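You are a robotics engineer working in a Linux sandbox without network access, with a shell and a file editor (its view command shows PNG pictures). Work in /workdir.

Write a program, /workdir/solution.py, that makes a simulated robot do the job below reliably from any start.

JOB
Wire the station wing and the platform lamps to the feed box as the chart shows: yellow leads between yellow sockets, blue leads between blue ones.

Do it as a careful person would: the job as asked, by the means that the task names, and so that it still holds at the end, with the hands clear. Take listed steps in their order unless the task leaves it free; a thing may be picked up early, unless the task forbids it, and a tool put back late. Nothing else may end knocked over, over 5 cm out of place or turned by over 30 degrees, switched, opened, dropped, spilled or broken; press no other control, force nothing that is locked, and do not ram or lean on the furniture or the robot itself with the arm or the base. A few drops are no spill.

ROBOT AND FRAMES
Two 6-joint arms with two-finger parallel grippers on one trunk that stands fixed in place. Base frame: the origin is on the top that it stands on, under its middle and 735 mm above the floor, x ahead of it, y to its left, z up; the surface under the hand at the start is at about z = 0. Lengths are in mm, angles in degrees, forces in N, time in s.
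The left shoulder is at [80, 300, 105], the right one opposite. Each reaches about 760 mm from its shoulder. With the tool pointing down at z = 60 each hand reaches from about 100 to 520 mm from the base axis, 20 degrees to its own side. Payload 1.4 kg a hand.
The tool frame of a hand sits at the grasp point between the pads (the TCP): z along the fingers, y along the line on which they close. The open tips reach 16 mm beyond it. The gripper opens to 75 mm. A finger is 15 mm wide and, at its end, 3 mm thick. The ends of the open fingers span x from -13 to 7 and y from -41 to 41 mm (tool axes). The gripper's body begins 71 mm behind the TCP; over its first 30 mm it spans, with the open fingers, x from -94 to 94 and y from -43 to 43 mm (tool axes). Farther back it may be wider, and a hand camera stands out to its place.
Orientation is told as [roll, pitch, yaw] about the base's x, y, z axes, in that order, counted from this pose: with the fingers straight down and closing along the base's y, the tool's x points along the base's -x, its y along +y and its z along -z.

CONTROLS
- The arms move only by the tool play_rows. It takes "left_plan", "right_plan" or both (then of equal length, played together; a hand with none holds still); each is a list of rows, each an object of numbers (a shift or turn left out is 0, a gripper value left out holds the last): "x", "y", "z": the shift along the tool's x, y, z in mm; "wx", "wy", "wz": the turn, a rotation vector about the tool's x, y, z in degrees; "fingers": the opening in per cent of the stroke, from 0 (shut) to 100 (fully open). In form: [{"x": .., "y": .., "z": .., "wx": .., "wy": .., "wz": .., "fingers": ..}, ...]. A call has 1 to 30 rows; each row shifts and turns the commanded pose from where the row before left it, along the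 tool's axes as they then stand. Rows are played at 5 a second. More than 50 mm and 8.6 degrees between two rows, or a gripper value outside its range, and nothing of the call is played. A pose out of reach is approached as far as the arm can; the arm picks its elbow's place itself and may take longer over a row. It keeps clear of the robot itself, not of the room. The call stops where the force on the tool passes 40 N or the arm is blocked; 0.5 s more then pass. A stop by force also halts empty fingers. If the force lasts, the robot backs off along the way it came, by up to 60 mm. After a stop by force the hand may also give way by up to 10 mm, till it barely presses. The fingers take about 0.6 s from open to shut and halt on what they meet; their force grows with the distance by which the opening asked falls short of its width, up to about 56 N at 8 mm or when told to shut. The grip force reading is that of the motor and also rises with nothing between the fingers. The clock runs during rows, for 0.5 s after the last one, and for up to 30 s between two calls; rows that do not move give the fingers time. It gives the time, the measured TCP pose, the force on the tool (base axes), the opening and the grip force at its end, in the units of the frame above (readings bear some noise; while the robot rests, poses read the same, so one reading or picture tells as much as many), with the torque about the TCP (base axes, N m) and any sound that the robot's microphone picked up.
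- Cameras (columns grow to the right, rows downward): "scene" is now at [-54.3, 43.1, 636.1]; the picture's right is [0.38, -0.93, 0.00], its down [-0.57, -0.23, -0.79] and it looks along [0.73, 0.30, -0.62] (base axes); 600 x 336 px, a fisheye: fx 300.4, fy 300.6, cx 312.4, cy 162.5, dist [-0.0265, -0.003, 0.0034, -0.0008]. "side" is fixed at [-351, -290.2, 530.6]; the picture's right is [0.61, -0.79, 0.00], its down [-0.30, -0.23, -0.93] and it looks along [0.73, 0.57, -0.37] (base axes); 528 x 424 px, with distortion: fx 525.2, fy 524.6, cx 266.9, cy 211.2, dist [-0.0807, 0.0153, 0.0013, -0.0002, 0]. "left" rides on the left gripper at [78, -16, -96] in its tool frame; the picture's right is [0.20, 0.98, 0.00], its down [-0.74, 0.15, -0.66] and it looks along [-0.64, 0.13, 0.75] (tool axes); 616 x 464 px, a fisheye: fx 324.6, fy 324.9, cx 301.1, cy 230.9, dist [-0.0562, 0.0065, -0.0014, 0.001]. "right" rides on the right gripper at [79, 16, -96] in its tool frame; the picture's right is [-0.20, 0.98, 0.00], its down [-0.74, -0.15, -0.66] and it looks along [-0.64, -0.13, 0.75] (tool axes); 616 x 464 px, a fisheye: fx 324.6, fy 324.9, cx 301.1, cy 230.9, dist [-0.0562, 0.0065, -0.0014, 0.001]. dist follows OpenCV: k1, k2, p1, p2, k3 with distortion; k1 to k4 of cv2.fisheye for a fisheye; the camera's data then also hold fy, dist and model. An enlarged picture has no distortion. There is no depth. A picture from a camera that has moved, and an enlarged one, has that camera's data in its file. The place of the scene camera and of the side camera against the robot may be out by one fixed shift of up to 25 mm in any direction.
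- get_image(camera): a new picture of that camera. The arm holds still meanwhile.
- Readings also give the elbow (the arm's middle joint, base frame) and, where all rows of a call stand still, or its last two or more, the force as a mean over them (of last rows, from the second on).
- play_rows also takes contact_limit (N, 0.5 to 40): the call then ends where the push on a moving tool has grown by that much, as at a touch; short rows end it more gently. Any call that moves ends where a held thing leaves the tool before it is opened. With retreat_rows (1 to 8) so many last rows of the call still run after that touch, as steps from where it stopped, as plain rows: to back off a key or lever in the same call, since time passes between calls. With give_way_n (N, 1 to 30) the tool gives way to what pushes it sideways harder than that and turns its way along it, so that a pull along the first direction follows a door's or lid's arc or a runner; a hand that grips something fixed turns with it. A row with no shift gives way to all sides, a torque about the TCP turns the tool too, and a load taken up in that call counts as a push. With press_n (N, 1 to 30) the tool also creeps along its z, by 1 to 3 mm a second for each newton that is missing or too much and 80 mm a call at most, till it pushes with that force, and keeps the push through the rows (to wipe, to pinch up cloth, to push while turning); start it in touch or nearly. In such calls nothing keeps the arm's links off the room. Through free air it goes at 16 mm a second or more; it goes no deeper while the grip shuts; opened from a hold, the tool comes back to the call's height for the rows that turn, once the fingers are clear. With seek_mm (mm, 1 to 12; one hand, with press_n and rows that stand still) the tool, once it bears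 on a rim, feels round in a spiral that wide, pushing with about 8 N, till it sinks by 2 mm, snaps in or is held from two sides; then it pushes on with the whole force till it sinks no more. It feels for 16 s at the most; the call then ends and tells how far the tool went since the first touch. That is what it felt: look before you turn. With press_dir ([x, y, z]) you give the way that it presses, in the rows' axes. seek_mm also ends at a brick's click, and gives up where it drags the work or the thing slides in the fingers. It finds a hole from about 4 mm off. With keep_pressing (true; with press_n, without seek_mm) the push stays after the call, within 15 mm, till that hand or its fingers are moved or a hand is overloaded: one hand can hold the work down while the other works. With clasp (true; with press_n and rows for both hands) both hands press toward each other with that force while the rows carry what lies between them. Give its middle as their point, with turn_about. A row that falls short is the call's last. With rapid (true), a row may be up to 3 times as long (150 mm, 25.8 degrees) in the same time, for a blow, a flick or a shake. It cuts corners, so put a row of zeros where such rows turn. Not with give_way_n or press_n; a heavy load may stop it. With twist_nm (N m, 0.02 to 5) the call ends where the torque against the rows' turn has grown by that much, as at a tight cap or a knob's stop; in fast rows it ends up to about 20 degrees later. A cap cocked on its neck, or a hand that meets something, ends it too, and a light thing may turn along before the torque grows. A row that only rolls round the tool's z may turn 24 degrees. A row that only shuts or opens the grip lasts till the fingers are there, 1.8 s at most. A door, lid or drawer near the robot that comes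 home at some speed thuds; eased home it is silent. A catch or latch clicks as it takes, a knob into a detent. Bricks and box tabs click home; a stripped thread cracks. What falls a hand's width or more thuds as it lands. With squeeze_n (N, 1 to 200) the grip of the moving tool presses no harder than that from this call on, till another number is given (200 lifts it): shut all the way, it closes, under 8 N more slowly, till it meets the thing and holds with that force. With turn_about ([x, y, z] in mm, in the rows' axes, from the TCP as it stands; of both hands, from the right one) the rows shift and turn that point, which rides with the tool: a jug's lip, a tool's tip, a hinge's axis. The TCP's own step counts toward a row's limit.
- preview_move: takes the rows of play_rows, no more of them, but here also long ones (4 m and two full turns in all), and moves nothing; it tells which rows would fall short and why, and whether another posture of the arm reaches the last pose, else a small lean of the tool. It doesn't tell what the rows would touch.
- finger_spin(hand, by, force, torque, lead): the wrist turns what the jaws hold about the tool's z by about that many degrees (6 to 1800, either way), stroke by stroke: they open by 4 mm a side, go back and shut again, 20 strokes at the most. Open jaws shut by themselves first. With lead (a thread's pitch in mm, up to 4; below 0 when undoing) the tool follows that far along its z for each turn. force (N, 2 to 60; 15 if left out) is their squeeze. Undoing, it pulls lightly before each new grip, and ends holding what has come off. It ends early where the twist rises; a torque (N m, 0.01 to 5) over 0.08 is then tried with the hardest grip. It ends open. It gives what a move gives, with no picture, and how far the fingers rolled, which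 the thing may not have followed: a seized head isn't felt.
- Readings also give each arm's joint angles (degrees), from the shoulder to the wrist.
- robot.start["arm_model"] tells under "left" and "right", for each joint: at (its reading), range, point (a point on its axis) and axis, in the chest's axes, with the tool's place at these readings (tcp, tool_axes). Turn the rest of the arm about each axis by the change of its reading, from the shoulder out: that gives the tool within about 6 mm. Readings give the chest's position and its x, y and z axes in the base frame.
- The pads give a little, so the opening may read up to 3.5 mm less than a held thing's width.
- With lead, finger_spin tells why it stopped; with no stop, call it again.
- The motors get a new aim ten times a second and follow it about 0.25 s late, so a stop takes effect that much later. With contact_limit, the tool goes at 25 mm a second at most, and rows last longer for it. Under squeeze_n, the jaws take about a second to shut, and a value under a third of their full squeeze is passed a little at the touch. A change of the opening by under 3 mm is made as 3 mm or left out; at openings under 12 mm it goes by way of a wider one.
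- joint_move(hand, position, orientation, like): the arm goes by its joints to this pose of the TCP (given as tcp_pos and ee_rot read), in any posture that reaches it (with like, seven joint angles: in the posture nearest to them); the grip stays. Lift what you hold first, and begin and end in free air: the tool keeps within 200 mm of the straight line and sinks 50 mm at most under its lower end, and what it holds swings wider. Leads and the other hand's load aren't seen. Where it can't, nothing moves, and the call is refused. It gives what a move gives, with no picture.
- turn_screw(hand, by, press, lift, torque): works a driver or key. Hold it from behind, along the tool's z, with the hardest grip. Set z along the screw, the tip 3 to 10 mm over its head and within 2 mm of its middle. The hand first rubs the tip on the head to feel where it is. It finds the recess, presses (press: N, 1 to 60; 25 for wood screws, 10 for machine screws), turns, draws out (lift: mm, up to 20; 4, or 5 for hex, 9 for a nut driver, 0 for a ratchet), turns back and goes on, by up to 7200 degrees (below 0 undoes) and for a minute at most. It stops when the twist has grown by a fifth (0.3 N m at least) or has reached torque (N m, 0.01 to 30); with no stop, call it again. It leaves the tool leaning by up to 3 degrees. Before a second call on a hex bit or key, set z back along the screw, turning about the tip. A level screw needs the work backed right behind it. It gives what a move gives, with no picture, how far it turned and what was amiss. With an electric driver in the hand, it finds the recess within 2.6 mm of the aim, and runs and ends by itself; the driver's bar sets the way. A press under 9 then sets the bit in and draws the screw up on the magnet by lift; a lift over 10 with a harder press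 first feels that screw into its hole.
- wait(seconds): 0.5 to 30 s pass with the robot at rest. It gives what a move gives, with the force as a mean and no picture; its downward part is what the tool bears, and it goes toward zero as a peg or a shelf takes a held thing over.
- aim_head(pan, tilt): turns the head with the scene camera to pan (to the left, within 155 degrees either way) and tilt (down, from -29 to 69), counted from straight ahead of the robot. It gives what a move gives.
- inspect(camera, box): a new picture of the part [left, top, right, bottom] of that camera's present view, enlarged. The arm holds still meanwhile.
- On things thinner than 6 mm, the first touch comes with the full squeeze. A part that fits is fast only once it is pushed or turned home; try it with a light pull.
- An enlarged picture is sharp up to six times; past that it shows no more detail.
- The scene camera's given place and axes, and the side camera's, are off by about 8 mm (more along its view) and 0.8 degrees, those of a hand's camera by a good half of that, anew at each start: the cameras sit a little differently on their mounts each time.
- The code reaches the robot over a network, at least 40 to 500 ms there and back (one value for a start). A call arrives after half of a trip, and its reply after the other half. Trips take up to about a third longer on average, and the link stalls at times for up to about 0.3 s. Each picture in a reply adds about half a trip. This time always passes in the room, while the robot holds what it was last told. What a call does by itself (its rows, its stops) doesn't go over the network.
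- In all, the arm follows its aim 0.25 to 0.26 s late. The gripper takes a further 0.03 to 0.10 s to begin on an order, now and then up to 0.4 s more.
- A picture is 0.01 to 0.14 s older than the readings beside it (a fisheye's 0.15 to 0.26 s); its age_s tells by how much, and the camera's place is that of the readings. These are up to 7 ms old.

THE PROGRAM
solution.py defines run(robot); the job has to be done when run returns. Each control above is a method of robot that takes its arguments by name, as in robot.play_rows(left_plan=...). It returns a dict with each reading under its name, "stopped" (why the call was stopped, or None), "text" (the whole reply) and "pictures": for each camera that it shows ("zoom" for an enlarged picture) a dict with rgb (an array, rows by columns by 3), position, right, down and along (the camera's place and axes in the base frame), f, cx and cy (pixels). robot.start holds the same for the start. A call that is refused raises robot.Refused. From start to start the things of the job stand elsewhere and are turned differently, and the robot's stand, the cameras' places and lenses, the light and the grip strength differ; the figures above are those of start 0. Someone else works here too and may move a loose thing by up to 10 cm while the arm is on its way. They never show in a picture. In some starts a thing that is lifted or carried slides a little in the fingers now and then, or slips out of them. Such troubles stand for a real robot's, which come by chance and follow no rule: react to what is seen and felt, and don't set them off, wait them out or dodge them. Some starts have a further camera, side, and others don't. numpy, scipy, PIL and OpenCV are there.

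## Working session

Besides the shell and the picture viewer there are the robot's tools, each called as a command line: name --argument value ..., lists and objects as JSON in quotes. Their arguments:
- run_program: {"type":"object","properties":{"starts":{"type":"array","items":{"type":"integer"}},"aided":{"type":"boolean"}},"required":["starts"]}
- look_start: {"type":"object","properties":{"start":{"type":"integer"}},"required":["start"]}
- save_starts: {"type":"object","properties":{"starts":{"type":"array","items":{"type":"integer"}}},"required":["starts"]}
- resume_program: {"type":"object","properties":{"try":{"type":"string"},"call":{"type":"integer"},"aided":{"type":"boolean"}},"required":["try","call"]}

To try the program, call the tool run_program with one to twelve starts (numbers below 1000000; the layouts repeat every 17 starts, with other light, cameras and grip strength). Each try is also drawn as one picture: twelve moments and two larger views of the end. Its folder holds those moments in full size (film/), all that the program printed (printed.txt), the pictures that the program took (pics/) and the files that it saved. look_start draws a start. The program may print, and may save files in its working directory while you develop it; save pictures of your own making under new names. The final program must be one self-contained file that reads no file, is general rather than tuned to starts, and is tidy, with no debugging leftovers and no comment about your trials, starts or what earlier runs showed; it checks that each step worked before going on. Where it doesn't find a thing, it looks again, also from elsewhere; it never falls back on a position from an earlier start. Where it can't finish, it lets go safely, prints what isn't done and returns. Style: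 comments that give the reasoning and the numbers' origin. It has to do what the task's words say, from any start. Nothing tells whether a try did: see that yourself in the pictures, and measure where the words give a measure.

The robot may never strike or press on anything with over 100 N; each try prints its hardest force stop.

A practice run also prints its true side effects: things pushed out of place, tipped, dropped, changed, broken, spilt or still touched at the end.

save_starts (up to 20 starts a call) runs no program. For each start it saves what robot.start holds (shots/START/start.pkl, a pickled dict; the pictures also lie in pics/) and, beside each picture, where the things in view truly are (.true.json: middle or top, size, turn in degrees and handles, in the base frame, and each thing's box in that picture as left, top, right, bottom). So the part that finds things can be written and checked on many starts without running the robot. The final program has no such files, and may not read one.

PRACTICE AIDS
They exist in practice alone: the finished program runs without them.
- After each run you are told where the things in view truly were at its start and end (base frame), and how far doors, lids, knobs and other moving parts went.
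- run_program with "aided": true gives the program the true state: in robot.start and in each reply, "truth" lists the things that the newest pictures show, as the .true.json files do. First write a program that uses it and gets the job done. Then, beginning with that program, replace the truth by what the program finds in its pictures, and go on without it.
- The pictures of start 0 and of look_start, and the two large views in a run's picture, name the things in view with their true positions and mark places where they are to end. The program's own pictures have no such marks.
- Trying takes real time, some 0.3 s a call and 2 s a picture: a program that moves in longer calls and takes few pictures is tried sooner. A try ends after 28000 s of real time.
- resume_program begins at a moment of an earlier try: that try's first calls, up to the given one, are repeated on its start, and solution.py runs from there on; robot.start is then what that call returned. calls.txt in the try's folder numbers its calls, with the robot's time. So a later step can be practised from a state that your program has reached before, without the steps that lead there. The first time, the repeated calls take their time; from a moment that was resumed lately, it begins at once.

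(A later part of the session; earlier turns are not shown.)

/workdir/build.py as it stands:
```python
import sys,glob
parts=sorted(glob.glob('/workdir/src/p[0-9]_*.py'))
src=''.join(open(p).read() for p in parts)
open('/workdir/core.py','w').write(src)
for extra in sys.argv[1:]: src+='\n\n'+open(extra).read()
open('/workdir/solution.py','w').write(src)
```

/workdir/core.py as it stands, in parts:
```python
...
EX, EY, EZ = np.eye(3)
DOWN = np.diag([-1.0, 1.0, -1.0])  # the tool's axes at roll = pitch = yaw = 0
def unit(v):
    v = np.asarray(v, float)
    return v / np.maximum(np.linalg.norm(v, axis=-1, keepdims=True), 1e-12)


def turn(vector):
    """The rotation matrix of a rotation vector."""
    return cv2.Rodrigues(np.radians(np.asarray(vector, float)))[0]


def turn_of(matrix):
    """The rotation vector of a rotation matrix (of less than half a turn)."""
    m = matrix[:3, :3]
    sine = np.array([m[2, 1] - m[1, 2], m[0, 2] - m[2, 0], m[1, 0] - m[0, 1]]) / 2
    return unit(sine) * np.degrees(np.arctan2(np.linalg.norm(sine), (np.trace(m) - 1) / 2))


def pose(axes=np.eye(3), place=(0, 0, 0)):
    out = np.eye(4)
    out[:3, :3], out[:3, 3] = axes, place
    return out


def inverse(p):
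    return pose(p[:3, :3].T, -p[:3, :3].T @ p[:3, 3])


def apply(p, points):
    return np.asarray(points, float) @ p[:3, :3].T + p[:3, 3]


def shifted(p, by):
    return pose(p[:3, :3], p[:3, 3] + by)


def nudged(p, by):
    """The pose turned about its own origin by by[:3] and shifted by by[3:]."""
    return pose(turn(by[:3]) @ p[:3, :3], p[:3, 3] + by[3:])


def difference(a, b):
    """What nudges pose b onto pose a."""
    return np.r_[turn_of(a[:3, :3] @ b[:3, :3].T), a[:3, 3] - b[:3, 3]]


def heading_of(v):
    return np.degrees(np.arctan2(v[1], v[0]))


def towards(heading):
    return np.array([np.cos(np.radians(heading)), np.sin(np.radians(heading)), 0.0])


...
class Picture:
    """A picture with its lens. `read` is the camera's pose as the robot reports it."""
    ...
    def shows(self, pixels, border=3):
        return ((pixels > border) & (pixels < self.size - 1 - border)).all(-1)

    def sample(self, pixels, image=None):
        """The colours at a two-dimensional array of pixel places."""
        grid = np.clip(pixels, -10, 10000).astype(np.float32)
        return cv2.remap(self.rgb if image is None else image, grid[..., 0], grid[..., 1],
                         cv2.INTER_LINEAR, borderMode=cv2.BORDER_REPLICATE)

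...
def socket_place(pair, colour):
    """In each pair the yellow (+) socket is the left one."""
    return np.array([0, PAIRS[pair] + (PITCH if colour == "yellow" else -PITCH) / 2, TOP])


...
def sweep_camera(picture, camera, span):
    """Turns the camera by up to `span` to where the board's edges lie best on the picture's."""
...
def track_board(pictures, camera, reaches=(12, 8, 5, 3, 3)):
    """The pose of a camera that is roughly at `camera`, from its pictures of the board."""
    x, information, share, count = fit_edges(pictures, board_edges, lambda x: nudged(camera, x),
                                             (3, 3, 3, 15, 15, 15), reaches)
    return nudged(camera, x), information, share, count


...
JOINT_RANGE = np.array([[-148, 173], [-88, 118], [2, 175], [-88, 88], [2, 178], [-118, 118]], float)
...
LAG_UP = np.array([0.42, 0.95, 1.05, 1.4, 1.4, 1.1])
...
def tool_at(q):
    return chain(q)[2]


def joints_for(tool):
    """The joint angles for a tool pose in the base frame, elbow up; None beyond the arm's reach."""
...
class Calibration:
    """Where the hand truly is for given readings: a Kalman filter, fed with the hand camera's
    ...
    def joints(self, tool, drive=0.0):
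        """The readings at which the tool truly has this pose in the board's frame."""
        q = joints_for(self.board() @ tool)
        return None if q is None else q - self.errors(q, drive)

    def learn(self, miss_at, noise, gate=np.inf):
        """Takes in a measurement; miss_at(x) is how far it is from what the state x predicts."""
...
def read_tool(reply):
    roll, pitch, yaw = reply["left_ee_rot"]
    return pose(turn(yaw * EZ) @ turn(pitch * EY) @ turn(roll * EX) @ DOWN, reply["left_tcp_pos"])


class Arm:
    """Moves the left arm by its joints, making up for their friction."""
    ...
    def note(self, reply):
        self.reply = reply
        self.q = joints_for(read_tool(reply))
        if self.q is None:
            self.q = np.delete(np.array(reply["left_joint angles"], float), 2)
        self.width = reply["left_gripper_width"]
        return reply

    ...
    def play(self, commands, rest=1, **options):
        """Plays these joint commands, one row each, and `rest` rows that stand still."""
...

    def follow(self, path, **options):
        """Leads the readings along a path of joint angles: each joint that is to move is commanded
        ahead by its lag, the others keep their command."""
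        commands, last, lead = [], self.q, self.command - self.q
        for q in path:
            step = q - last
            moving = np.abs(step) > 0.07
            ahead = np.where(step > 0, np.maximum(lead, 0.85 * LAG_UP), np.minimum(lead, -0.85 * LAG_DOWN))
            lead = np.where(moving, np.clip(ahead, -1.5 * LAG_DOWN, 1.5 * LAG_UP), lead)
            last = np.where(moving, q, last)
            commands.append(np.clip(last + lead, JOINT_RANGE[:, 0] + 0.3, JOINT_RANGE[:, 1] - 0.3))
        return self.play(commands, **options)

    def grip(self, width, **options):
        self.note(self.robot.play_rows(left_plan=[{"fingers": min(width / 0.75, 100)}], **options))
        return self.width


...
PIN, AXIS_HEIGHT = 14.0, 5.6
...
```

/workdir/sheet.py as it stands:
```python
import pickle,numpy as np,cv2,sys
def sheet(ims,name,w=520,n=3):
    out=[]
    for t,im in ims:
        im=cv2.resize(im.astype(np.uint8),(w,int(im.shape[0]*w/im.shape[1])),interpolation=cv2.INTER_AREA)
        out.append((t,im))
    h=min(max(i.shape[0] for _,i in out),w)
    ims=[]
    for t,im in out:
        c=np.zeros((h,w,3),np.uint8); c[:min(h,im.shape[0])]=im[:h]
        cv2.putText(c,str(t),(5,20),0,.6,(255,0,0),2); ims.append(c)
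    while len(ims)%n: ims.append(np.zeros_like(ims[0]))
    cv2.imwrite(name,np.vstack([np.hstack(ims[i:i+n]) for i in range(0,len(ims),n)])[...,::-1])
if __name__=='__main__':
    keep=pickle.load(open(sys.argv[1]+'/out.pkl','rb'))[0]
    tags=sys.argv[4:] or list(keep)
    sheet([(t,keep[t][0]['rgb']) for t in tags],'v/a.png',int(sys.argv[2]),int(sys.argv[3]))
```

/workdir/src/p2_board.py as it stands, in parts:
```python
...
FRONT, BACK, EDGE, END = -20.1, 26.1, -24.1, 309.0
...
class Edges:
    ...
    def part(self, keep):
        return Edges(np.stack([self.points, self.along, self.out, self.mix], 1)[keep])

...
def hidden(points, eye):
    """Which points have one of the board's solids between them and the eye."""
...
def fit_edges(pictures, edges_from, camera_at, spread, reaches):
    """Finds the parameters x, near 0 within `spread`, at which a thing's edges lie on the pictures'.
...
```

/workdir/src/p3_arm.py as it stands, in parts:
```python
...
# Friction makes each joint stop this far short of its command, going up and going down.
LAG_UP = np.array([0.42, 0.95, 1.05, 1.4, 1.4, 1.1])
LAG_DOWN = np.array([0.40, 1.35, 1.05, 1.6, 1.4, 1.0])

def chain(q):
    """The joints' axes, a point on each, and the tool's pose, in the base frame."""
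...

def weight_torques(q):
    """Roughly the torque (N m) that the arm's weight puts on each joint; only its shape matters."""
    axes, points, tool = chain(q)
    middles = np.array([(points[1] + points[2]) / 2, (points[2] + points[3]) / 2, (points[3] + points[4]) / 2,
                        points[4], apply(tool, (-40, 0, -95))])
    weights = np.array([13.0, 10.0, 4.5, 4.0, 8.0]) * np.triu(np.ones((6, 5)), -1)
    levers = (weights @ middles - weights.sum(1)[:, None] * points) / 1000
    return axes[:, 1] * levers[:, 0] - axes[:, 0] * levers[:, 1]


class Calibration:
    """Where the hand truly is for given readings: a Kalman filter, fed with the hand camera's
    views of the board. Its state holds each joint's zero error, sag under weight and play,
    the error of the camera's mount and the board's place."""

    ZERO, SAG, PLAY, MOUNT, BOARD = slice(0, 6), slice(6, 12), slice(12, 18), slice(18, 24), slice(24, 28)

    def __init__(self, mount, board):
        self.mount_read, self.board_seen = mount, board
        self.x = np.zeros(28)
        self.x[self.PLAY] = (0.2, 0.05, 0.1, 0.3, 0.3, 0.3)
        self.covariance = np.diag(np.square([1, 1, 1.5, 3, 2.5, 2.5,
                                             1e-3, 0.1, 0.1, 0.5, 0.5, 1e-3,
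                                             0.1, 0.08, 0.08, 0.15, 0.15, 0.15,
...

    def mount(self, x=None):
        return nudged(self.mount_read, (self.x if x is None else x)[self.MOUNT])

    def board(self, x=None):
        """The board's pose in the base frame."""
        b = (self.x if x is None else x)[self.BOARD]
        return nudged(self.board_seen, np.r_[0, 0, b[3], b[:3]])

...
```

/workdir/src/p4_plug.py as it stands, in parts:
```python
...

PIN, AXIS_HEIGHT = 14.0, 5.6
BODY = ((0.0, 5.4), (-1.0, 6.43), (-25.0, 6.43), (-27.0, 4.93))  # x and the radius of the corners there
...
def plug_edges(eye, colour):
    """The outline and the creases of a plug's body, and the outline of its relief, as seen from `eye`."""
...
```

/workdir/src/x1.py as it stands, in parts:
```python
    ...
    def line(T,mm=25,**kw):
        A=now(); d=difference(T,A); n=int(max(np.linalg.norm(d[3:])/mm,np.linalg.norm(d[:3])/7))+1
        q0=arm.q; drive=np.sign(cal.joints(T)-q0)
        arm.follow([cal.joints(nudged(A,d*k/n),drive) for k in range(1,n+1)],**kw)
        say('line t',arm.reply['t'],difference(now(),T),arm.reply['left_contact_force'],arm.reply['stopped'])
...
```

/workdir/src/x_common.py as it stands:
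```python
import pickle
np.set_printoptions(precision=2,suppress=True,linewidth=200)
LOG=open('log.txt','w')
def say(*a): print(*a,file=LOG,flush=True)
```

View /workdir/v/a.png

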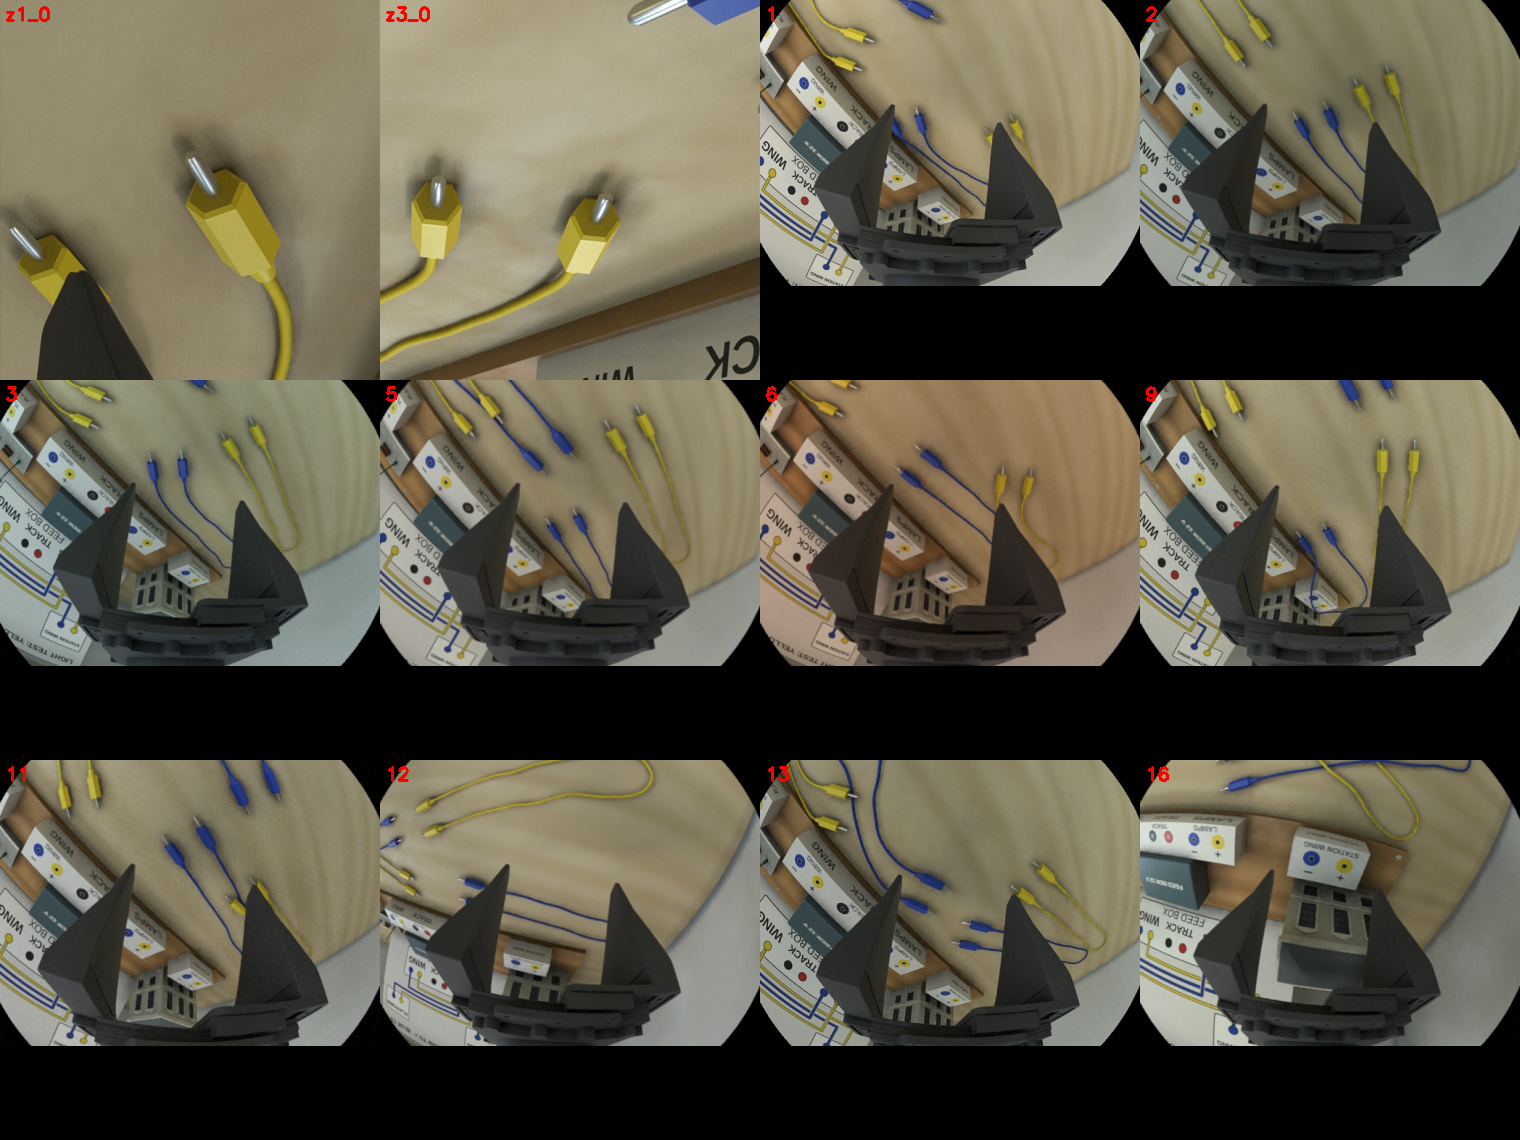

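```bash
cd /workdir && python3 - <<'E'
s=open('src/p3_arm.py').read()
i,j=s.index('    ZERO, SAG'),s.index('    def mount(')
s=s[:i]+'''    ZERO, SAG, PLAY, MOUNT, BOARD = (slice(k, k + 6) for k in range(0, 30, 6))

    def __init__(self, mount, board):
        self.mount_read, self.board_seen = mount, board
        self.x = np.zeros(30)
        self.x[self.SAG] = (0, 0.04, 0.03, 0.35, 0.4, 0)
        self.x[self.PLAY] = (0.18, 0.03, 0.03, 0.12, 0.15, 0.12)
        self.covariance = np.diag(np.square([1, 1, 1.5, 3, 2.5, 2.5,
                                             1e-3, 0.04, 0.04, 0.2, 0.3, 1e-3,
                                             0.08, 0.04, 0.04, 0.1, 0.1, 0.1,
                                             0.6, 0.6, 0.6, 3, 3, 3,
                                             1, 1, 1.5, 15, 15, 10]))

'''+s[j:]
s=s.replace('''        b = (self.x if x is None else x)[self.BOARD]
        return nudged(self.board_seen, np.r_[0, 0, b[3], b[:3]])''','''        return nudged(self.board_seen, (self.x if x is None else x)[self.BOARD])''')
s=s.replace('''LAG_UP = np.array([0.42, 0.95, 1.05, 1.4, 1.4, 1.1])
LAG_DOWN = np.array([0.40, 1.35, 1.05, 1.6, 1.4, 1.0])''','''LAG_UP = np.array([0.42, 1.1, 0.8, 1.5, 1.2, 0.9])
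LAG_DOWN = np.array([0.40, 1.5, 1.3, 1.5, 1.3, 0.9])
STIFFNESS = np.radians([80, 80, 80, 10, 10, 10])  # N m for each degree of lag''')
s=s.replace('''def weight_torques(q):''','''def lead_for(q, point, force):
    """How far the commands must lead the joints to press with `force` at `point` (base frame)."""
    axes, points, _ = chain(q)
    return (axes * np.cross(point - points, force)).sum(1) / 1000 / STIFFNESS


def weight_torques(q):''')
open('src/p3_arm.py','w').write(s)
E
cat >> src/p4_plug.py <<'E'


def fit_plug(picture, camera, plug, colour, spread, reaches=(16, 12, 8, 5, 3, 3), clear=None):
    """Fits a plug's edges, starting from the pose `plug`; `spread` bounds its turns and shifts along
    its own axes. clear(points) tells which points are not hidden. Gives the pose and the share that fits."""
    def edges_from(eye):
        edges = plug_edges(eye, colour)
        return edges if clear is None else edges.part(clear(apply(plug, edges.points)))

    def placed(x):
        return plug @ pose(place=MIDDLE) @ pose(turn(x[:3]), x[3:]) @ pose(place=-MIDDLE)

    x, _, share, _ = fit_edges([picture], edges_from, lambda x: inverse(placed(x)) @ camera, spread, reaches)
    return placed(x), share


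class TopView:
    """A map of the table at the height of a lying plug's axis, one cell to the mm, made from pictures.
    For each colour it holds how surely a cell has it."""

    def __init__(self, views, low, high):
        self.low = np.array(low[:2], float)
        x, y = np.meshgrid(np.arange(low[0], high[0]), np.arange(low[1], high[1]))
        points = np.stack([x, y, np.full(x.shape, AXIS_HEIGHT)], -1)
        self.seen, hue = np.zeros(x.shape, bool), np.zeros(x.shape, np.float32)
        for picture, camera in views:
            pixels = picture.pixels(camera, points)
            new = picture.shows(pixels) & ~self.seen
            soft = cv2.GaussianBlur(picture.rgb, (0, 0), 1.0)
            red, green, blue = np.log(picture.sample(pixels, soft) + 6).transpose(2, 0, 1)
            hue[new] = (green - blue)[new]
            self.seen |= new
        # Green against blue, counted from the bare table's: about 1 on yellow, -1.1 on blue,
        # 0.25 on the wooden board and -0.35 on white and grey, whatever the light.
        hue = np.where(self.seen, hue - np.median(hue[self.seen & (x < EDGE)]), 0)
        self.colour = {"yellow": np.clip((hue - 0.25) / 0.25, 0, 1).astype(np.float32),
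                       "blue": np.clip((-hue - 0.5) / 0.3, 0, 1).astype(np.float32)}

    def plugs(self, colour, least=0.6):
        """The poses of the lying plugs of this colour, best match first."""
        grid = np.stack(np.meshgrid(*[np.arange(-26, 27)] * 2), -1)
        scores = []
        headings = np.arange(0, 360, 10)
        for heading in headings:
            along = grid @ towards(heading)[:2] + MIDDLE[0]
            across = np.abs(grid @ towards(heading + 90)[:2])
            parts = ((1.0, -26, -1, 0, 5), (0.35, -37, -28, 0, 2.2),                 # body and relief
                     (-0.5, -26, 0, 9.5, 13), (-0.5, 3, 9, 0, 6), (-0.25, -39, -32, 6, 9))  # bare around
            masks = [(w, (along > a) & (along < b) & (across >= c) & (across < d)) for w, a, b, c, d in parts]
            kernel = sum(w * mask / mask.sum() for w, mask in masks) / 1.35
            scores.append(cv2.filter2D(self.colour[colour], -1, kernel.astype(np.float32)))
        best, which, found = np.max(scores, 0), np.argmax(scores, 0), []
        while best.max() > least:
            row, column = np.unravel_index(best.argmax(), best.shape)
            axes = turn(headings[which[row, column]] * EZ)
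            found.append((pose(axes, np.r_[self.low + (column, row), AXIS_HEIGHT] - axes @ MIDDLE), best.max()))
            ends = [tuple(np.round((column, row) + k * axes[:2, 0]).astype(int).tolist()) for k in (-14, 14)]
            cv2.line(best, *ends, 0, 15)
        return found
E
sed -i 's/^PIN, AXIS_HEIGHT = 14.0, 5.6/PIN, AXIS_HEIGHT = 14.0, 5.6\nMIDDLE = np.array([-13.5, 0.0, 0.0])  # of the body/' src/p4_plug.py
python3 build.py; cat > t14.py <<'E'
import pickle,core,time; from core import *
from sheet import sheet
np.set_printoptions(precision=2,suppress=True,linewidth=200)
keep,cx,cov,cmd=pickle.load(open('runs/010_start7/out.pkl','rb'))
B=pose(turn(-.26*EZ),(410.9,79.6,0))
P=apply(inverse(B),[(335,69,5.6),(299,50,5.6),(326,164,5.6),(287,173,5.6),(216,156,5.6),(179,169,5.6),(230,40,5.6),(197,63,5.6)])
col=['yellow']*2+['blue']*2+['yellow']*2+['blue']*2
res={}
for t,v in keep.items():
    if t[0]!='z': continue
    i,k=map(int,t[1:].split('_')); c=shifted(keep[f'w{i}'][1],(0,0,-.8)); p=Picture(v[0]); w=Picture(keep[f'w{i}'][0])
    t0=time.time(); top=TopView([(p,c),(w,c)],P[k]-60,P[k]+60); f=top.plugs(col[k],.4)
    f=[a for a in f if np.linalg.norm(apply(a[0],MIDDLE)-P[k])<20]
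    if not f: print(t,'none'); continue
    T,share=fit_plug(p,c,f[0][0],col[k],(5,3,10,5,5,3))
    res.setdefault(k,[]).append(np.r_[f[0][1],share,apply(T,(-10.5,0,0))-P[k]+[0,0,5.6],heading_of(f[0][0][:3,0]),heading_of(T[:3,0]),np.degrees(T[2,0]),np.degrees(T[2,1]),np.degrees(np.arcsin(unit(c[:3,3]-P[k])[2]))])
print(time.time()-t0)
for k,v in sorted(res.items()): print(k); print(np.array(v)[:5])
E
python3 t14.py
```

```text
z6_0 none
0.05318427085876465
0
[[  0.9    0.67  -0.71  -0.2    4.85 120.   118.18  -3.14   0.2   37.13]
 [  0.82   0.29  -2.96   4.04   4.69 110.   108.    -2.4    2.92  21.86]
 [  0.72   0.25  -4.17   6.01   4.31 130.   129.93   0.7   -0.04  22.86]
 [  0.67   0.24  -4.21   7.22   5.6  130.   128.46   0.17   0.92  31.06]
 [  0.81   0.18   8.45 -12.2    5.55 -40.   -42.87  -1.11  -2.77  22.46]]
1
[[  0.58   0.26  -1.9   16.83   5.8   90.    89.11   1.89  -3.88  35.45]
 [  0.73   0.28  -3.96   6.46   4.84 130.   130.06   1.7    1.64  22.02]
 [  0.82   0.56  -1.83   4.55   6.39 120.   120.03  -4.47   0.51  22.47]
 [  0.94   0.82   0.7   -0.34   5.16 120.   117.46  -0.08   0.13  30.53]
 [  0.98   0.92   0.31   1.7    6.29 120.   117.01   0.66  -0.37  46.06]]
2
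[[   0.98    0.56   -0.21   -3.28    5.66 -100.   -102.87    0.04   -0.55   66.53]
 [   0.96    0.56    0.24   -3.07    4.75 -100.   -102.34   -0.93   -0.16   55.79]
 [   0.94    0.92    0.95   -0.88    5.12 -100.   -102.64   -0.2     0.04   51.16]
 [   0.92    0.67    1.17   -2.      5.13 -100.    -95.26   -4.39   -0.2    29.49]
 [   0.95    0.48    2.34   -2.76    3.26 -100.   -100.08   -3.02    4.07   43.33]]
3
[[   0.98    0.58   -0.1    -3.18    6.1  -100.   -102.84    0.2    -0.56   61.47]
 [   0.96    0.49    0.34   -3.15    4.76 -100.   -102.68   -0.58    0.04   61.5 ]
 [   0.97    0.56    0.5    -3.67    4.95 -100.   -102.53   -0.34   -0.16   55.65]
 [   0.97    0.91    0.58   -0.73    6.08 -100.   -102.68    0.05   -0.3    34.72]
 [   0.98    0.95    1.16   -0.52    4.61 -100.   -102.81   -0.12    0.02   72.49]]
4
[[   1.      0.93    1.14   -1.01    5.08 -110.   -109.59    0.06   -0.2    52.45]
 [   1.      0.62    0.83   -0.54    6.05 -110.   -112.75   -5.34    1.74   58.54]]
5
[[   1.      0.93    0.64   -0.35    5.3  -110.   -109.63   -0.02   -0.16   52.17]
 [   1.      0.81    0.07    0.76    5.27 -110.   -109.28   -0.23   -1.19   51.42]]
6
[[   0.95    0.2    -5.8   -16.8     4.52 -110.   -109.81   -1.25    1.6    22.44]
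 [   0.93    0.69    1.12   -1.03    4.79   50.     55.98   -0.37   -0.33   30.46]]
7
[[   0.9     0.23   -7.35  -17.06    5.43 -110.   -109.13   -0.38    0.9    24.32]]
```

```bash
cd /workdir && python3 - <<'E'
s=open('src/p4_plug.py').read()
i,j=s.index('def fit_plug'),s.index('class TopView')
s=s[:i]+'''def fit_plug(picture, camera, plug, colour, spread, clear=None):
    """Fits a plug's edges, starting from the pose `plug`; `spread` bounds its turns and shifts along
    its own axes. clear(points) tells which points are not hidden. Gives the pose and the share that fits."""
    def edges_from(eye, creases):
        edges = plug_edges(eye, colour)
        keep = edges.out.any(1) | creases
        return edges.part(keep if clear is None else keep & clear(apply(plug, edges.points)))

    def placed(x):
        return plug @ pose(place=MIDDLE) @ pose(turn(x[:3]), x[3:]) @ pose(place=-MIDDLE)

    # The creases lie close together and mislead from afar, so the outline comes first.
    mm = picture.focal[0] / np.linalg.norm(plug[:3, 3] - camera[:3, 3])
    for creases, reaches in ((False, (5 * mm, 4 * mm, 2 * mm, mm)), (True, (0.7 * mm, 0.4 * mm, 3, 3))):
        x, _, share, _ = fit_edges([picture], lambda eye: edges_from(eye, creases),
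                                   lambda x: inverse(placed(x)) @ camera, spread, [max(int(r), 3) for r in reaches])
        plug = placed(x)
    return plug, share


'''+s[j:]
s=s.replace('(-0.5, 3, 9, 0, 6)','(-0.5, 1.5, 8, 0, 6)')
open('src/p4_plug.py','w').write(s)
E
python3 build.py; sed -i 's/^for k,v in sorted.*/A=np.concatenate(list(res.values())); A=A[A[:,-1]>30]; print(A[np.argsort(A[:,1])][:12]); print(len(A),np.median(A,0))/' t14.py; python3 t14.py
```

```text
z6_0 none
0.08304905891418457
[[   0.67    0.23   -3.77    6.37    6.3   130.    128.55    1.23    0.52   31.06]
 [   0.58    0.25   -2.83   16.44    3.9    90.     92.5    -0.1     0.2    35.45]
 [   0.93    0.27    3.96   -7.22    3.73  -40.    -49.76   -2.71   -2.23   32.34]
 [   0.92    0.69    1.12   -1.15    4.72   50.     55.96   -0.39   -0.35   30.46]
 [   0.95    0.76    1.14   -0.93    4.81 -100.   -102.78    0.21    0.11   43.33]
 [   1.      0.79    0.33    1.11    4.01  120.    117.26   -0.12    0.25   65.59]
 [   0.91    0.8     0.18    0.21    5.32 -100.   -102.84   -0.06   -0.3    32.1 ]
 [   0.92    0.83    0.74   -0.47    5.08  120.    117.47   -0.1     0.14   30.53]
 [   0.97    0.84    1.06   -0.58    4.58 -100.   -102.84    0.02   -0.06   68.04]
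 [   0.96    0.85    0.87   -0.75    4.83 -100.   -102.82    0.04    0.04   61.5 ]
 [   0.93    0.85    0.11    0.1     5.15 -100.   -102.85   -0.06   -0.27   31.9 ]
 [   1.      0.86   -1.41   -0.8     5.66  120.    116.96   -0.4     1.01   43.81]]
36 [   0.96    0.88    0.42   -0.27    5.09 -100.   -102.81   -0.01   -0.06   51.53]
```

```bash
cd /workdir && python3 - <<'E'
s=open('src/p3_arm.py').read()
i,j=s.index('    def follow('),s.index('    def grip(')
s=s[:i]+'''    def follow(self, path, **options):
        """Leads the readings along a path of joint angles: each joint that is to move is commanded
        ahead by its lag."""
        commands, last, lead = [], self.q, self.command - self.q
        for q in path:
            lead = np.where(q - last > 0.05, LAG_UP, np.where(q - last < -0.05, -LAG_DOWN, lead))
            commands.append(np.clip(q + lead, JOINT_RANGE[:, 0] + 0.3, JOINT_RANGE[:, 1] - 0.3))
            last = q
        return self.play(commands, **options)

'''+s[j:]
open('src/p3_arm.py','w').write(s)
E
cat > src/p5_hand.py <<'E'


# ---------------------------------------------------------------- the hand and its camera

TILT = 34.0
# A held plug's pose in the tool's frame.
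HELD = pose(turn(-TILT * EY) @ DOWN @ turn(180 * EZ), (8.4, 0, 20.6))


class Hand:
    """The left hand in the board's frame: where it is, how it gets somewhere and what it sees."""

    def __init__(self, robot, board):
        self.robot, self.arm = robot, Arm(robot)
        self.lens = Picture(robot.start["pictures"]["left"])
        self.calibration = Calibration(inverse(read_tool(robot.start)) @ self.lens.read, board)

    def tool(self):
        return self.calibration.tool(self.arm.q, self.arm.drive)

    def look(self, points=None, sweep=0, learn=True):
        """Takes a picture, and an enlarged one of the points. Gives them, the camera's pose, and
        whether that pose is from the board in the pictures rather than from the readings alone."""
        calibration, q, drive = self.calibration, self.arm.q, self.arm.drive
        expected = self.tool() @ calibration.mount()
        pictures = [Picture(self.robot.get_image(camera="left")["pictures"]["left"])]
        camera = sweep_camera(pictures[0], expected, sweep) if sweep else expected
        camera, information, share, count = track_board(pictures, camera, (12, 12, 8, 5, 3, 3))
        tracked = share > 0.55 and count > 60
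        if tracked and learn:
            noise = np.linalg.inv(information + np.eye(6) * 1e-3) + np.diag(np.repeat([0.15, 0.6], 3) ** 2)
            tracked = calibration.learn(lambda x: difference(calibration.tool(q, drive, x) @ calibration.mount(x), camera),
                                        noise, 7) < 7
        say('  look', difference(camera, expected), round(share, 2), count, tracked)
        if not tracked:
            camera = expected
        if points is not None:
            box = self.lens.box(camera, points)
            pictures.insert(0, Picture(self.robot.inspect(camera="left", box=box)["pictures"]["zoom"]))
        return pictures, camera, tracked

    def swing(self, q, **options):
        start = self.arm.q
        count = int(max(np.abs(q - start).max() / 6, np.linalg.norm(tool_at(q)[:3, 3] - tool_at(start)[:3, 3]) / 40)) + 1
        return self.arm.follow([start + (q - start) * k / count for k in range(1, count + 1)], **options)

    def run_up(self, q):
        """The way each joint is to come to q: the three that lift come down, and the wrist
        turns against the shoulder's swing, so that the fingers go nearly straight."""
        axes, points, tool = chain(q)
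        moves = np.cross(axes, tool[:3, 3] - points)
        way = np.ones(6)
        way[4] = -np.sign(moves[4] @ moves[0])
        way[5] = -np.sign(moves[5] @ (moves[0] + way[4] * moves[4]))
        return way

    def arrive(self, q, way):
        """Joints that stick cannot make small steps, but they do stop in the same place after
        the same run-up. So every fine move starts from a degree back."""
        start, back = self.arm.q, q - way * np.array([0.8, 1, 1, 1.2, 1.2, 1.2])
        count = int(np.abs(back - start).max() / 2.5) + 1
        return self.arm.follow([start + (back - start) * k / count for k in range(1, count + 1)]
                               + [back, (2 * back + q) / 3, (back + 2 * q) / 3, q])

    def change(self, tool, wanted):
        """The change of the joints that takes the tool from one true pose to the other."""
        board = self.calibration.board()
        return joints_for(board @ wanted) - joints_for(board @ tool)
E
cat > src/x5.py <<'E'
keep={}
def run(robot):
    hand=Hand(robot,pose(turn(1.3*EZ),(410.5,82.8,0))); arm=hand.arm; cal=hand.calibration
    def H(az,tilt,place): return pose(turn(az*EZ)@turn(tilt*EY)@DOWN,place)
    def kp(tag,p): keep[tag]=({'rgb':p.rgb.astype(np.uint8)},)
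    hand.swing(joints_for(nudged(tool_at(arm.q),np.r_[0,-20,0,-70,0,40])))
    for i,T in enumerate([H(-10,-20,(-100,100,130)),H(-10,-55,(-70,190,120)),H(-130,30,(-120,60,110)),H(-25,-55,(-60,-150,120)),H(40,10,(-120,-50,110))]):
        hand.swing(cal.joints(T)); hand.look(sweep=9 if i==0 else 4)
    say('cal',cal.x)
    plug=pose(turn(56*EZ),(-181+6,-40+9,5.6)); colour='blue'; say(HELD)
    def around(plug): return apply(plug,[(14,0,0),(-40,0,0),(-13,15,0),(-13,-15,0)])
    hand.swing(cal.joints(shifted(plug@inverse(HELD),(0,0,45)))); arm.grip(30)
    pics,cam,_=hand.look(around(plug)); m=apply(plug,MIDDLE)
    plug=min(TopView([(p,cam) for p in pics],m-60,m+60).plugs(colour),key=lambda a:np.linalg.norm(a[0][:3,3]-plug[:3,3]))[0]
    plug,share=fit_plug(pics[0],cam,plug,colour,(5,3,10,5,5,3)); say('plug',plug[:3,3],heading_of(plug[:3,0]),share)
    def flat(p): return pose(turn(heading_of(p[:3,0])*EZ),p[:3,3])
    q=cal.joints(flat(plug)@inverse(HELD)); way=hand.run_up(q)
    for dz in (14,3,3,3,-1):
        W=shifted(flat(plug)@inverse(HELD),(0,0,dz))
        goal=cal.joints(W,way) if dz==14 else goal+hand.change(tool,W)
        hand.arrive(goal,way); pics,cam,_=hand.look(around(plug),learn=dz>5)
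        plug,share=fit_plug(pics[0],cam,plug,colour,(5,3,10,5,5,3)); tool=cam@inverse(cal.mount())
        say('pick',dz,arm.reply['t'],'miss',difference(tool,shifted(flat(plug)@inverse(HELD),(0,0,dz))),round(share,2),plug[:3,3],'q-goal',arm.q-goal,arm.reply['left_contact_force'])
    kp('down',pics[0]); held=inverse(tool)@plug
    say('grip',arm.grip(0))
    def in_hand(held,pics):
        h,share=fit_plug(pics[0],cal.mount(),held,colour,(10,5,2,3,2,2),lambda p:(np.abs(p[:,1])<4)|(p@HELD[:3,0]>16))
        d=inverse(HELD)@h; say('   held',turn_of(d),d[:3,3],round(share,2)); return h
    hand.swing(arm.q-[0,4,4,6,0,0]); hand.swing(arm.q-[0,8,8,10,0,0])
    S=socket_place('WING','blue'); UP=pose(turn(-15*EZ)@turn(90*EY)@turn(180*EX),S)
    UP=min([UP,UP@pose(turn(180*EX))],key=lambda u:-(u@inverse(HELD))[0,2])
    hand.swing(cal.joints(shifted(UP@inverse(HELD),(-30,0,80))))
    pts=lambda: np.r_[apply(hand.tool()@held,[(14,0,0),(-37,0,0)]),[S+[0,12,-3],S-[0,12,3]]]
    pics,cam,_=hand.look(apply(hand.tool()@held,[(14,0,0),(-37,0,0)])); held=in_hand(held,pics); kp('held',pics[0])
    held=pose(HELD[:3,:3]@turn(np.r_[0,turn_of(inverse(HELD)@held)[1:]]),held[:3,3]) if 0 else held
    W=shifted(UP@inverse(held),(0,0,PIN+4)); way=hand.run_up(cal.joints(W)); goal=cal.joints(W,way)
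    for k in range(6):
        hand.arrive(goal,way); pics,cam,_=hand.look(pts(),learn=k==0); held=in_hand(held,pics)
        cam,info,share,n=track_board(pics,cam,(5,3,3)); tool=cam@inverse(cal.mount()); P=tool@held
        miss=apply(P,(PIN,0,0))-S-[0,0,4]; say('hover',arm.reply['t'],miss,np.degrees(P[:2,0]),share,n,arm.q-goal)
        if k>1 and np.linalg.norm(miss[:2])<.5: break
        W=shifted(UP@inverse(held),(0,0,PIN+4)); goal=goal+hand.change(tool,W)
    kp('hover',pics[0])
    pickle.dump((keep,cal.x,cal.covariance,arm.command,held,goal,way,tool),open('out.pkl','wb'))
E
python3 build.py src/x_common.py src/x5.py; python3 -c "
from core import *
print(HELD.round(2)); print((pose(np.eye(3),(0,0,5.6))@inverse(HELD)).round(2))"
```

```text
[[ 0.83  0.    0.56  8.4 ]
 [ 0.   -1.    0.    0.  ]
 [ 0.56  0.   -0.83 20.6 ]
 [ 0.    0.    0.    1.  ]]
[[  0.83   0.     0.56 -18.48]
 [  0.    -1.     0.    -0.  ]
 [  0.56   0.    -0.83  17.98]
 [  0.     0.     0.     1.  ]]
```

run_program --starts '[7]' --aided true

```text
start 7: the program ran to its end; ended at 69 s after 54 calls; force stops 0; side effects: blue lead b is still touched; blue lead b does not stay where it was left; picture: runs/011_start7/film.png
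truly, at the start (base frame, mm): yellow lead middle [250.0, 306.0, 2.0]; yellow plug middle [179.0, 169.0, 6.0], turned 160.0 degrees; yellow plug middle [216.0, 156.0, 6.0], turned 160.0 degrees; yellow lead middle [338.0, -89.0, 2.0]; yellow plug middle [299.0, 50.0, 6.0], turned -153.0 degrees; yellow plug middle [335.0, 69.0, 6.0], turned -153.0 degrees; blue lead middle [341.0, 318.0, 2.0]; blue plug middle [287.0, 173.0, 6.0], turned 167.0 degrees; blue plug middle [326.0, 164.0, 6.0], turned 167.0 degrees; blue lead middle [128.0, -75.0, 2.0]; blue plug middle [197.0, 63.0, 6.0], turned 146.0 degrees; blue plug middle [230.0, 40.0, 6.0], turned 146.0 degrees; wiring chart middle [635.0, 29.0, 133.0], turned -90.0 degrees; scatter jar middle [703.0, 265.0, 396.0], turned -102.0 degrees; scatter jar middle [703.0, 371.0, 396.0], turned -93.0 degrees; scatter jar middle [703.0, 159.0, 396.0], turned -75.0 degrees
truly, at the end (base frame, mm): yellow lead middle [250.0, 306.0, 2.0]; yellow plug middle [179.0, 169.0, 6.0], turned 160.0 degrees; yellow plug middle [216.0, 156.0, 6.0], turned 160.0 degrees; yellow lead middle [338.0, -89.0, 2.0]; yellow plug middle [299.0, 50.0, 6.0], turned -153.0 degrees; yellow plug middle [335.0, 69.0, 6.0], turned -153.0 degrees; blue lead middle [341.0, 318.0, 2.0]; blue plug middle [287.0, 173.0, 6.0], turned 167.0 degrees; blue plug middle [326.0, 164.0, 6.0], turned 167.0 degrees; blue lead middle [329.0, -88.0, 41.0]; blue plug middle [190.0, 62.0, 6.0], turned -147.0 degrees; blue plug middle [411.0, -15.0, 69.0], turned -105.0 degrees; wiring chart middle [635.0, 29.0, 133.0], turned -90.0 degrees; scatter jar middle [703.0, -135.0, 396.0], turned -102.0 degrees; scatter jar middle [703.0, -29.0, 396.0], turned -93.0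 degrees; scatter jar middle [703.0, 77.0, 396.0], turned -84.0 degrees
```

```bash
cd /workdir && d=$(ls -d runs/* | tail -1); cat $d/log.txt | sed 's/  */ /g' | cut -c1-200; tail -1 $d/calls.txt; python3 sheet.py $d 480 3
```

```text
 look [-2.17 -3.43 0.21 -7.72 -1.88 -4.87] 0.96 533 True
 look [ 0.92 -0.49 0.32 -0.84 1.93 2.34] 0.96 418 True
 look [ 0.21 -0.13 0.35 1.6 -2.3 0.35] 0.94 398 True
 look [ 0.23 -0.47 0.11 0.64 0.09 -1.07] 0.96 301 True
 look [-0.05 -0.26 -0.08 -3.4 -0.28 -0.56] 0.71 388 True
cal [-0.37 0.1 -0.49 -3.26 -0.98 -1.04 0. 0.03 0.03 0.35 0.39 -0. 0.2 0.03 0.04 0.11 0.19 0.16 0. 0.13 -0.13 1.55 2.04 2.59 -0.05 0.82 -1.13 14.13 -3.41 -1.68]
[[ 0.83 0. 0.56 8.4 ]
 [ 0. -1. 0. 0. ]
 [ 0.56 0. -0.83 20.6 ]
 [ 0. 0. 0. 1. ]]
 look [ 0.18 -0.07 0.14 -0.8 0.14 -0.46] 0.96 313 True
plug [-174.75 -31.65 4.96] 55.990829285705935 0.8461538461538461
 look [-0.02 -0.12 0.26 -0.68 0.45 -0.29] 0.95 292 True
pick 14 30.9 miss [-0.1 -0.17 0.28 -1.45 0.07 2.12] 0.82 [-174.89 -31.67 4.81] q-goal [ 0.12 -0.24 -0.11 0.33 -0.04 0.16] [1.0, 0.7, 1.2]
 look [ 0.04 -0.07 0.21 -0.53 -0.08 0.14] 0.95 249 True
pick 3 33.3 miss [ 0.15 -0.06 -0.03 -0. 0.57 -0.34] 0.86 [-174.77 -32.3 5.14] q-goal [ 0.13 -0.1 -0.19 0.37 0.06 0.16] [-0.2, 0.5, 1.0]
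 look [ 0.07 -0.04 0.23 -0.3 0.01 0.11] 0.95 248 True
pick 3 35.9 miss [-0.07 0.15 0.04 -0.63 -0.16 0.1 ] 0.85 [-174.9 -31.77 5.05] q-goal [ 0.18 -0.27 -0.02 0.32 -0.11 0.2 ] [0.0, 0.1, 1.1]
 look [ 0.09 -0.13 0.15 -0.84 0.15 0.13] 0.95 254 True
pick 3 38.5 miss [-0.15 -0.07 -0.07 0.64 0.7 0.47] 0.86 [-174.77 -31.49 4.73] q-goal [ 0.04 -0.56 0.34 0. -0.07 -0.03] [0.4, 1.0, 0.0]
 look [ 0.03 -0.06 0.23 -0.39 0.16 -0.1 ] 0.94 236 True
pick -1 40.7 miss [-0.28 -0.48 0.06 -0.19 -1.99 0.01] 0.88 [-174.76 -31.54 4.66] q-goal [ 0.24 -0.4 0.07 -0.05 0.21 0.41] [0.0, -0.9, 1.7]
grip 11.6
 look [ 0.15 -0.1 0.09 -0.06 0.19 0.14] 0.96 335 True
 held [ 0.94 0.05 -0.34] [1.34 0.02 1.16] 0.83
 look [ 0. 0.22 0.21 -0.23 0.82 0.16] 0.92 335 True
 held [ 0.9 -0.28 -0.3 ] [ 1.37 -0.09 1.15] 0.78
hover 54.9 [-1.48 0.26 -0.29] [-0.29 0.25] 0.8275862068965517 336 [ 0.25 0. 0.08 -0.1 0.41 -0.03]
 look [-0.1 0.1 0.13 -0.08 0.15 0.05] 0.93 337 True
 held [ 1.29 0.37 -0.34] [ 1.32 -0.04 1.31] 0.76
hover 57.6 [-0.36 0.97 0.86] [ 0.67 -0.03] 0.8366336633663366 338 [ 0.2 -0.22 0.17 0.05 0.38 -0.21]
 look [-0.04 0.09 0.2 0.23 0.44 -0.2 ] 0.94 341 True
 held [ 1.14 0.27 -0.27] [ 1.36 -0.04 0.98] 0.77
hover 60.0 [-0.42 -0.83 -0.31] [-0.42 -0.21] 0.8888888888888888 360 [ 0.29 -0.2 -0.03 0.42 0.31 0.19]
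 look [-0.1 -0.01 0.12 -0.27 -0.42 -0.14] 0.94 339 True
 held [ 1.32 0.72 -0.34] [ 1.3 -0.03 1.22] 0.81
hover 62.6 [1.72 0.48 2.57] [ 0.54 -0.06] 0.8606965174129353 346 [-0. -0.27 -0.49 0.85 0.04 -0.09]
 look [-0.04 0.09 0.19 0.33 0.12 -0.11] 0.93 338 True
 held [ 1.34 0.03 -0.21] [ 1.33 -0.02 1.3 ] 0.76
hover 65.3 [-1.64 -0.49 -1.8 ] [-0.84 0.28] 0.8784119106699751 354 [ 0.23 -0.26 -0.12 0.49 0.15 -0.21]
 look [-0.05 0.16 0.16 -0.31 -0.28 -0.07] 0.93 340 True
 held [ 1.38 -0.1 -0.2 ] [1.37 0.01 1.18] 0.78
hover 68.2 [ 0.35 0.72 -0.01] [-0.16 0. ] 0.8694581280788177 353 [ 0.09 -0.32 -0.03 0.39 0.03 -0.33]
54 68.5 s inspect
```

View /workdir/v/a.png

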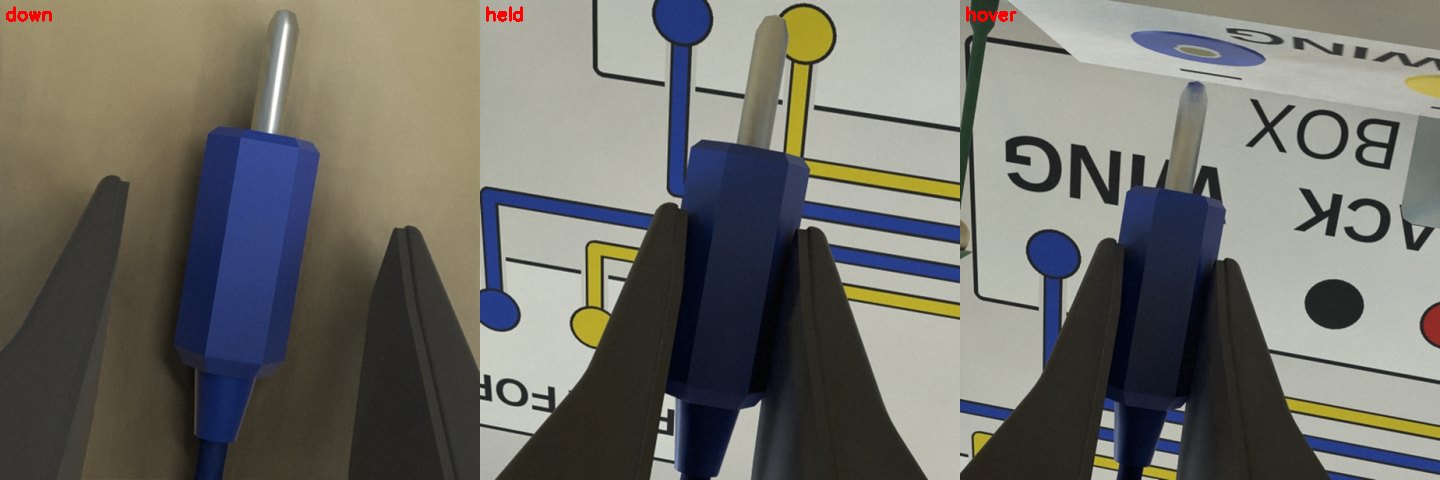

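```bash
cd /workdir && cat > src/x6.py <<'E'
def run(robot):
    _,x,cov,cmd,held,goal,way,tool=pickle.load(open('/workdir/runs/011_start7/out.pkl','rb')); keep={}
    st=pickle.load(open('/workdir/shots/7/start.pkl','rb')); robot.start=st
    hand=Hand(robot,pose(turn(1.3*EZ),(410.5,82.8,0))); arm=hand.arm; cal=hand.calibration
    cal.x,cal.covariance,arm.command=x,cov,cmd; arm.note(robot.wait(seconds=.5))
    S=socket_place('WING','blue'); q0=arm.q.copy(); cam=tool@cal.mount(); pred=hand.tool()
    def show(tag,keepit=False):
        nonlocal held,cam,pred
        cam=hand.tool()@inverse(pred)@cam; pred=hand.tool(); tool=cam@inverse(cal.mount())
        pts=np.r_[apply(tool@held,[(14,0,0),(-37,0,0)]),[S+[0,12,-3],S-[0,12,3]]]
        pics=[Picture(robot.inspect(camera='left',box=hand.lens.box(cam,pts))['pictures']['zoom']),Picture(robot.get_image(camera='left')['pictures']['left'])]
        cam,info,share,n=track_board(pics[1:],cam); cam,info,share,n=track_board(pics,cam,(5,3,3)); tool=cam@inverse(cal.mount())
        held,sh=fit_plug(pics[0],cal.mount(),held,'blue',(10,5,2,3,2,2),lambda p:(np.abs(p[:,1])<4)|(p@HELD[:3,0]>16)); P=tool@held; d=inverse(HELD)@held
        say(tag,'tip',(apply(P,(PIN,0,0))-S).round(1),'lean',(-np.degrees(P[:2,0])).round(1),'held',turn_of(d).round(0),d[:3,3].round(1),'F',arm.reply['left_contact_force'],'dq',(arm.q-q0).round(1),'vis-pred',(tool-pred)[:3,3].round(1),round(share,2),round(sh,2),arm.width,arm.reply['stopped'])
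        if keepit: keep[tag]=({'rgb':pics[0].rgb.astype(np.uint8)},)
        return P
    P=show('start'); B=cal.board()
    # down by 8 mm with shoulder and elbow
    tool=cam@inverse(cal.mount()); miss=apply(P,(PIN,0,0))-S
    line=hand.change(tool,shifted(tool,(0,0,-1))); say('line',line)
    c0=arm.command.copy(); c0[1]+=1.2; arm.play([c0-[0,.6,0,0,0,0],c0]); P=show('down',True)
    tip=apply(B,S); unitlead=lead_for(arm.q,tip,B[:3,:3]@-EZ); say('lead/N',unitlead)
    c0=np.r_[arm.q[0],c0[1],arm.q[2:]]+[0,0,.3,.5,0,0]
    for f in range(2,30,2):
        arm.play([c0+unitlead*(f-1),c0+unitlead*f]); P=show(f'f{f}',f%4==0)
        if P[2,3]<40.8 or np.linalg.norm(P[:2,0])>.2 or arm.reply['stopped']: break
    show('end',True)
    q=arm.q; c=arm.command; arm.play([c+(q-c)*k/8 for k in range(1,9)]); show('unloaded',True)
    arm.grip(22); show('open',True)
    pickle.dump((keep,),open('out.pkl','wb'))
E
python3 build.py src/x_common.py src/x6.py; cat > last.sh <<'E'
d=$(ls -d /workdir/runs/* | tail -1); cat $d/log.txt | sed 's/  */ /g; s/\[ /[/g; s/\. / /g' | cut -c1-${1:-200}; tail -1 $d/calls.txt; echo $d
E
```

```text
(no output)
```

resume_program --try "011_start7" --call 54

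```text
start 7: the program ran to its end; ended at 97 s after 50 calls; force stops 0; side effects: none; picture: runs/012_start7/film.png
truly, at the start (base frame, mm): yellow lead middle [250.0, 306.0, 2.0]; yellow plug middle [179.0, 169.0, 6.0], turned 160.0 degrees; yellow plug middle [216.0, 156.0, 6.0], turned 160.0 degrees; yellow lead middle [338.0, -89.0, 2.0]; yellow plug middle [299.0, 50.0, 6.0], turned -153.0 degrees; yellow plug middle [335.0, 69.0, 6.0], turned -153.0 degrees; blue lead middle [341.0, 318.0, 2.0]; blue plug middle [287.0, 173.0, 6.0], turned 167.0 degrees; blue plug middle [326.0, 164.0, 6.0], turned 167.0 degrees; blue lead middle [128.0, -75.0, 2.0]; blue plug middle [197.0, 63.0, 6.0], turned 146.0 degrees; blue plug middle [230.0, 40.0, 6.0], turned 146.0 degrees; wiring chart middle [635.0, 29.0, 133.0], turned -90.0 degrees; scatter jar middle [703.0, 265.0, 396.0], turned -102.0 degrees; scatter jar middle [703.0, 371.0, 396.0], turned -93.0 degrees; scatter jar middle [703.0, 159.0, 396.0], turned -75.0 degrees
truly, at the end (base frame, mm): yellow lead middle [250.0, 306.0, 2.0]; yellow plug middle [179.0, 169.0, 6.0], turned 160.0 degrees; yellow plug middle [216.0, 156.0, 6.0], turned 160.0 degrees; yellow lead middle [338.0, -89.0, 2.0]; yellow plug middle [299.0, 50.0, 6.0], turned -153.0 degrees; yellow plug middle [335.0, 69.0, 6.0], turned -153.0 degrees; blue lead middle [341.0, 318.0, 2.0]; blue plug middle [287.0, 173.0, 6.0], turned 167.0 degrees; blue plug middle [326.0, 164.0, 6.0], turned 167.0 degrees; blue lead middle [332.0, -89.0, 35.0]; blue plug middle [191.0, 62.0, 6.0], turned -146.0 degrees; blue plug middle [411.0, -15.0, 52.0], turned -105.0 degrees; wiring chart middle [635.0, 29.0, 133.0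], turned -90.0 degrees; scatter jar middle [703.0, -135.0, 396.0], turned -102.0 degrees
```

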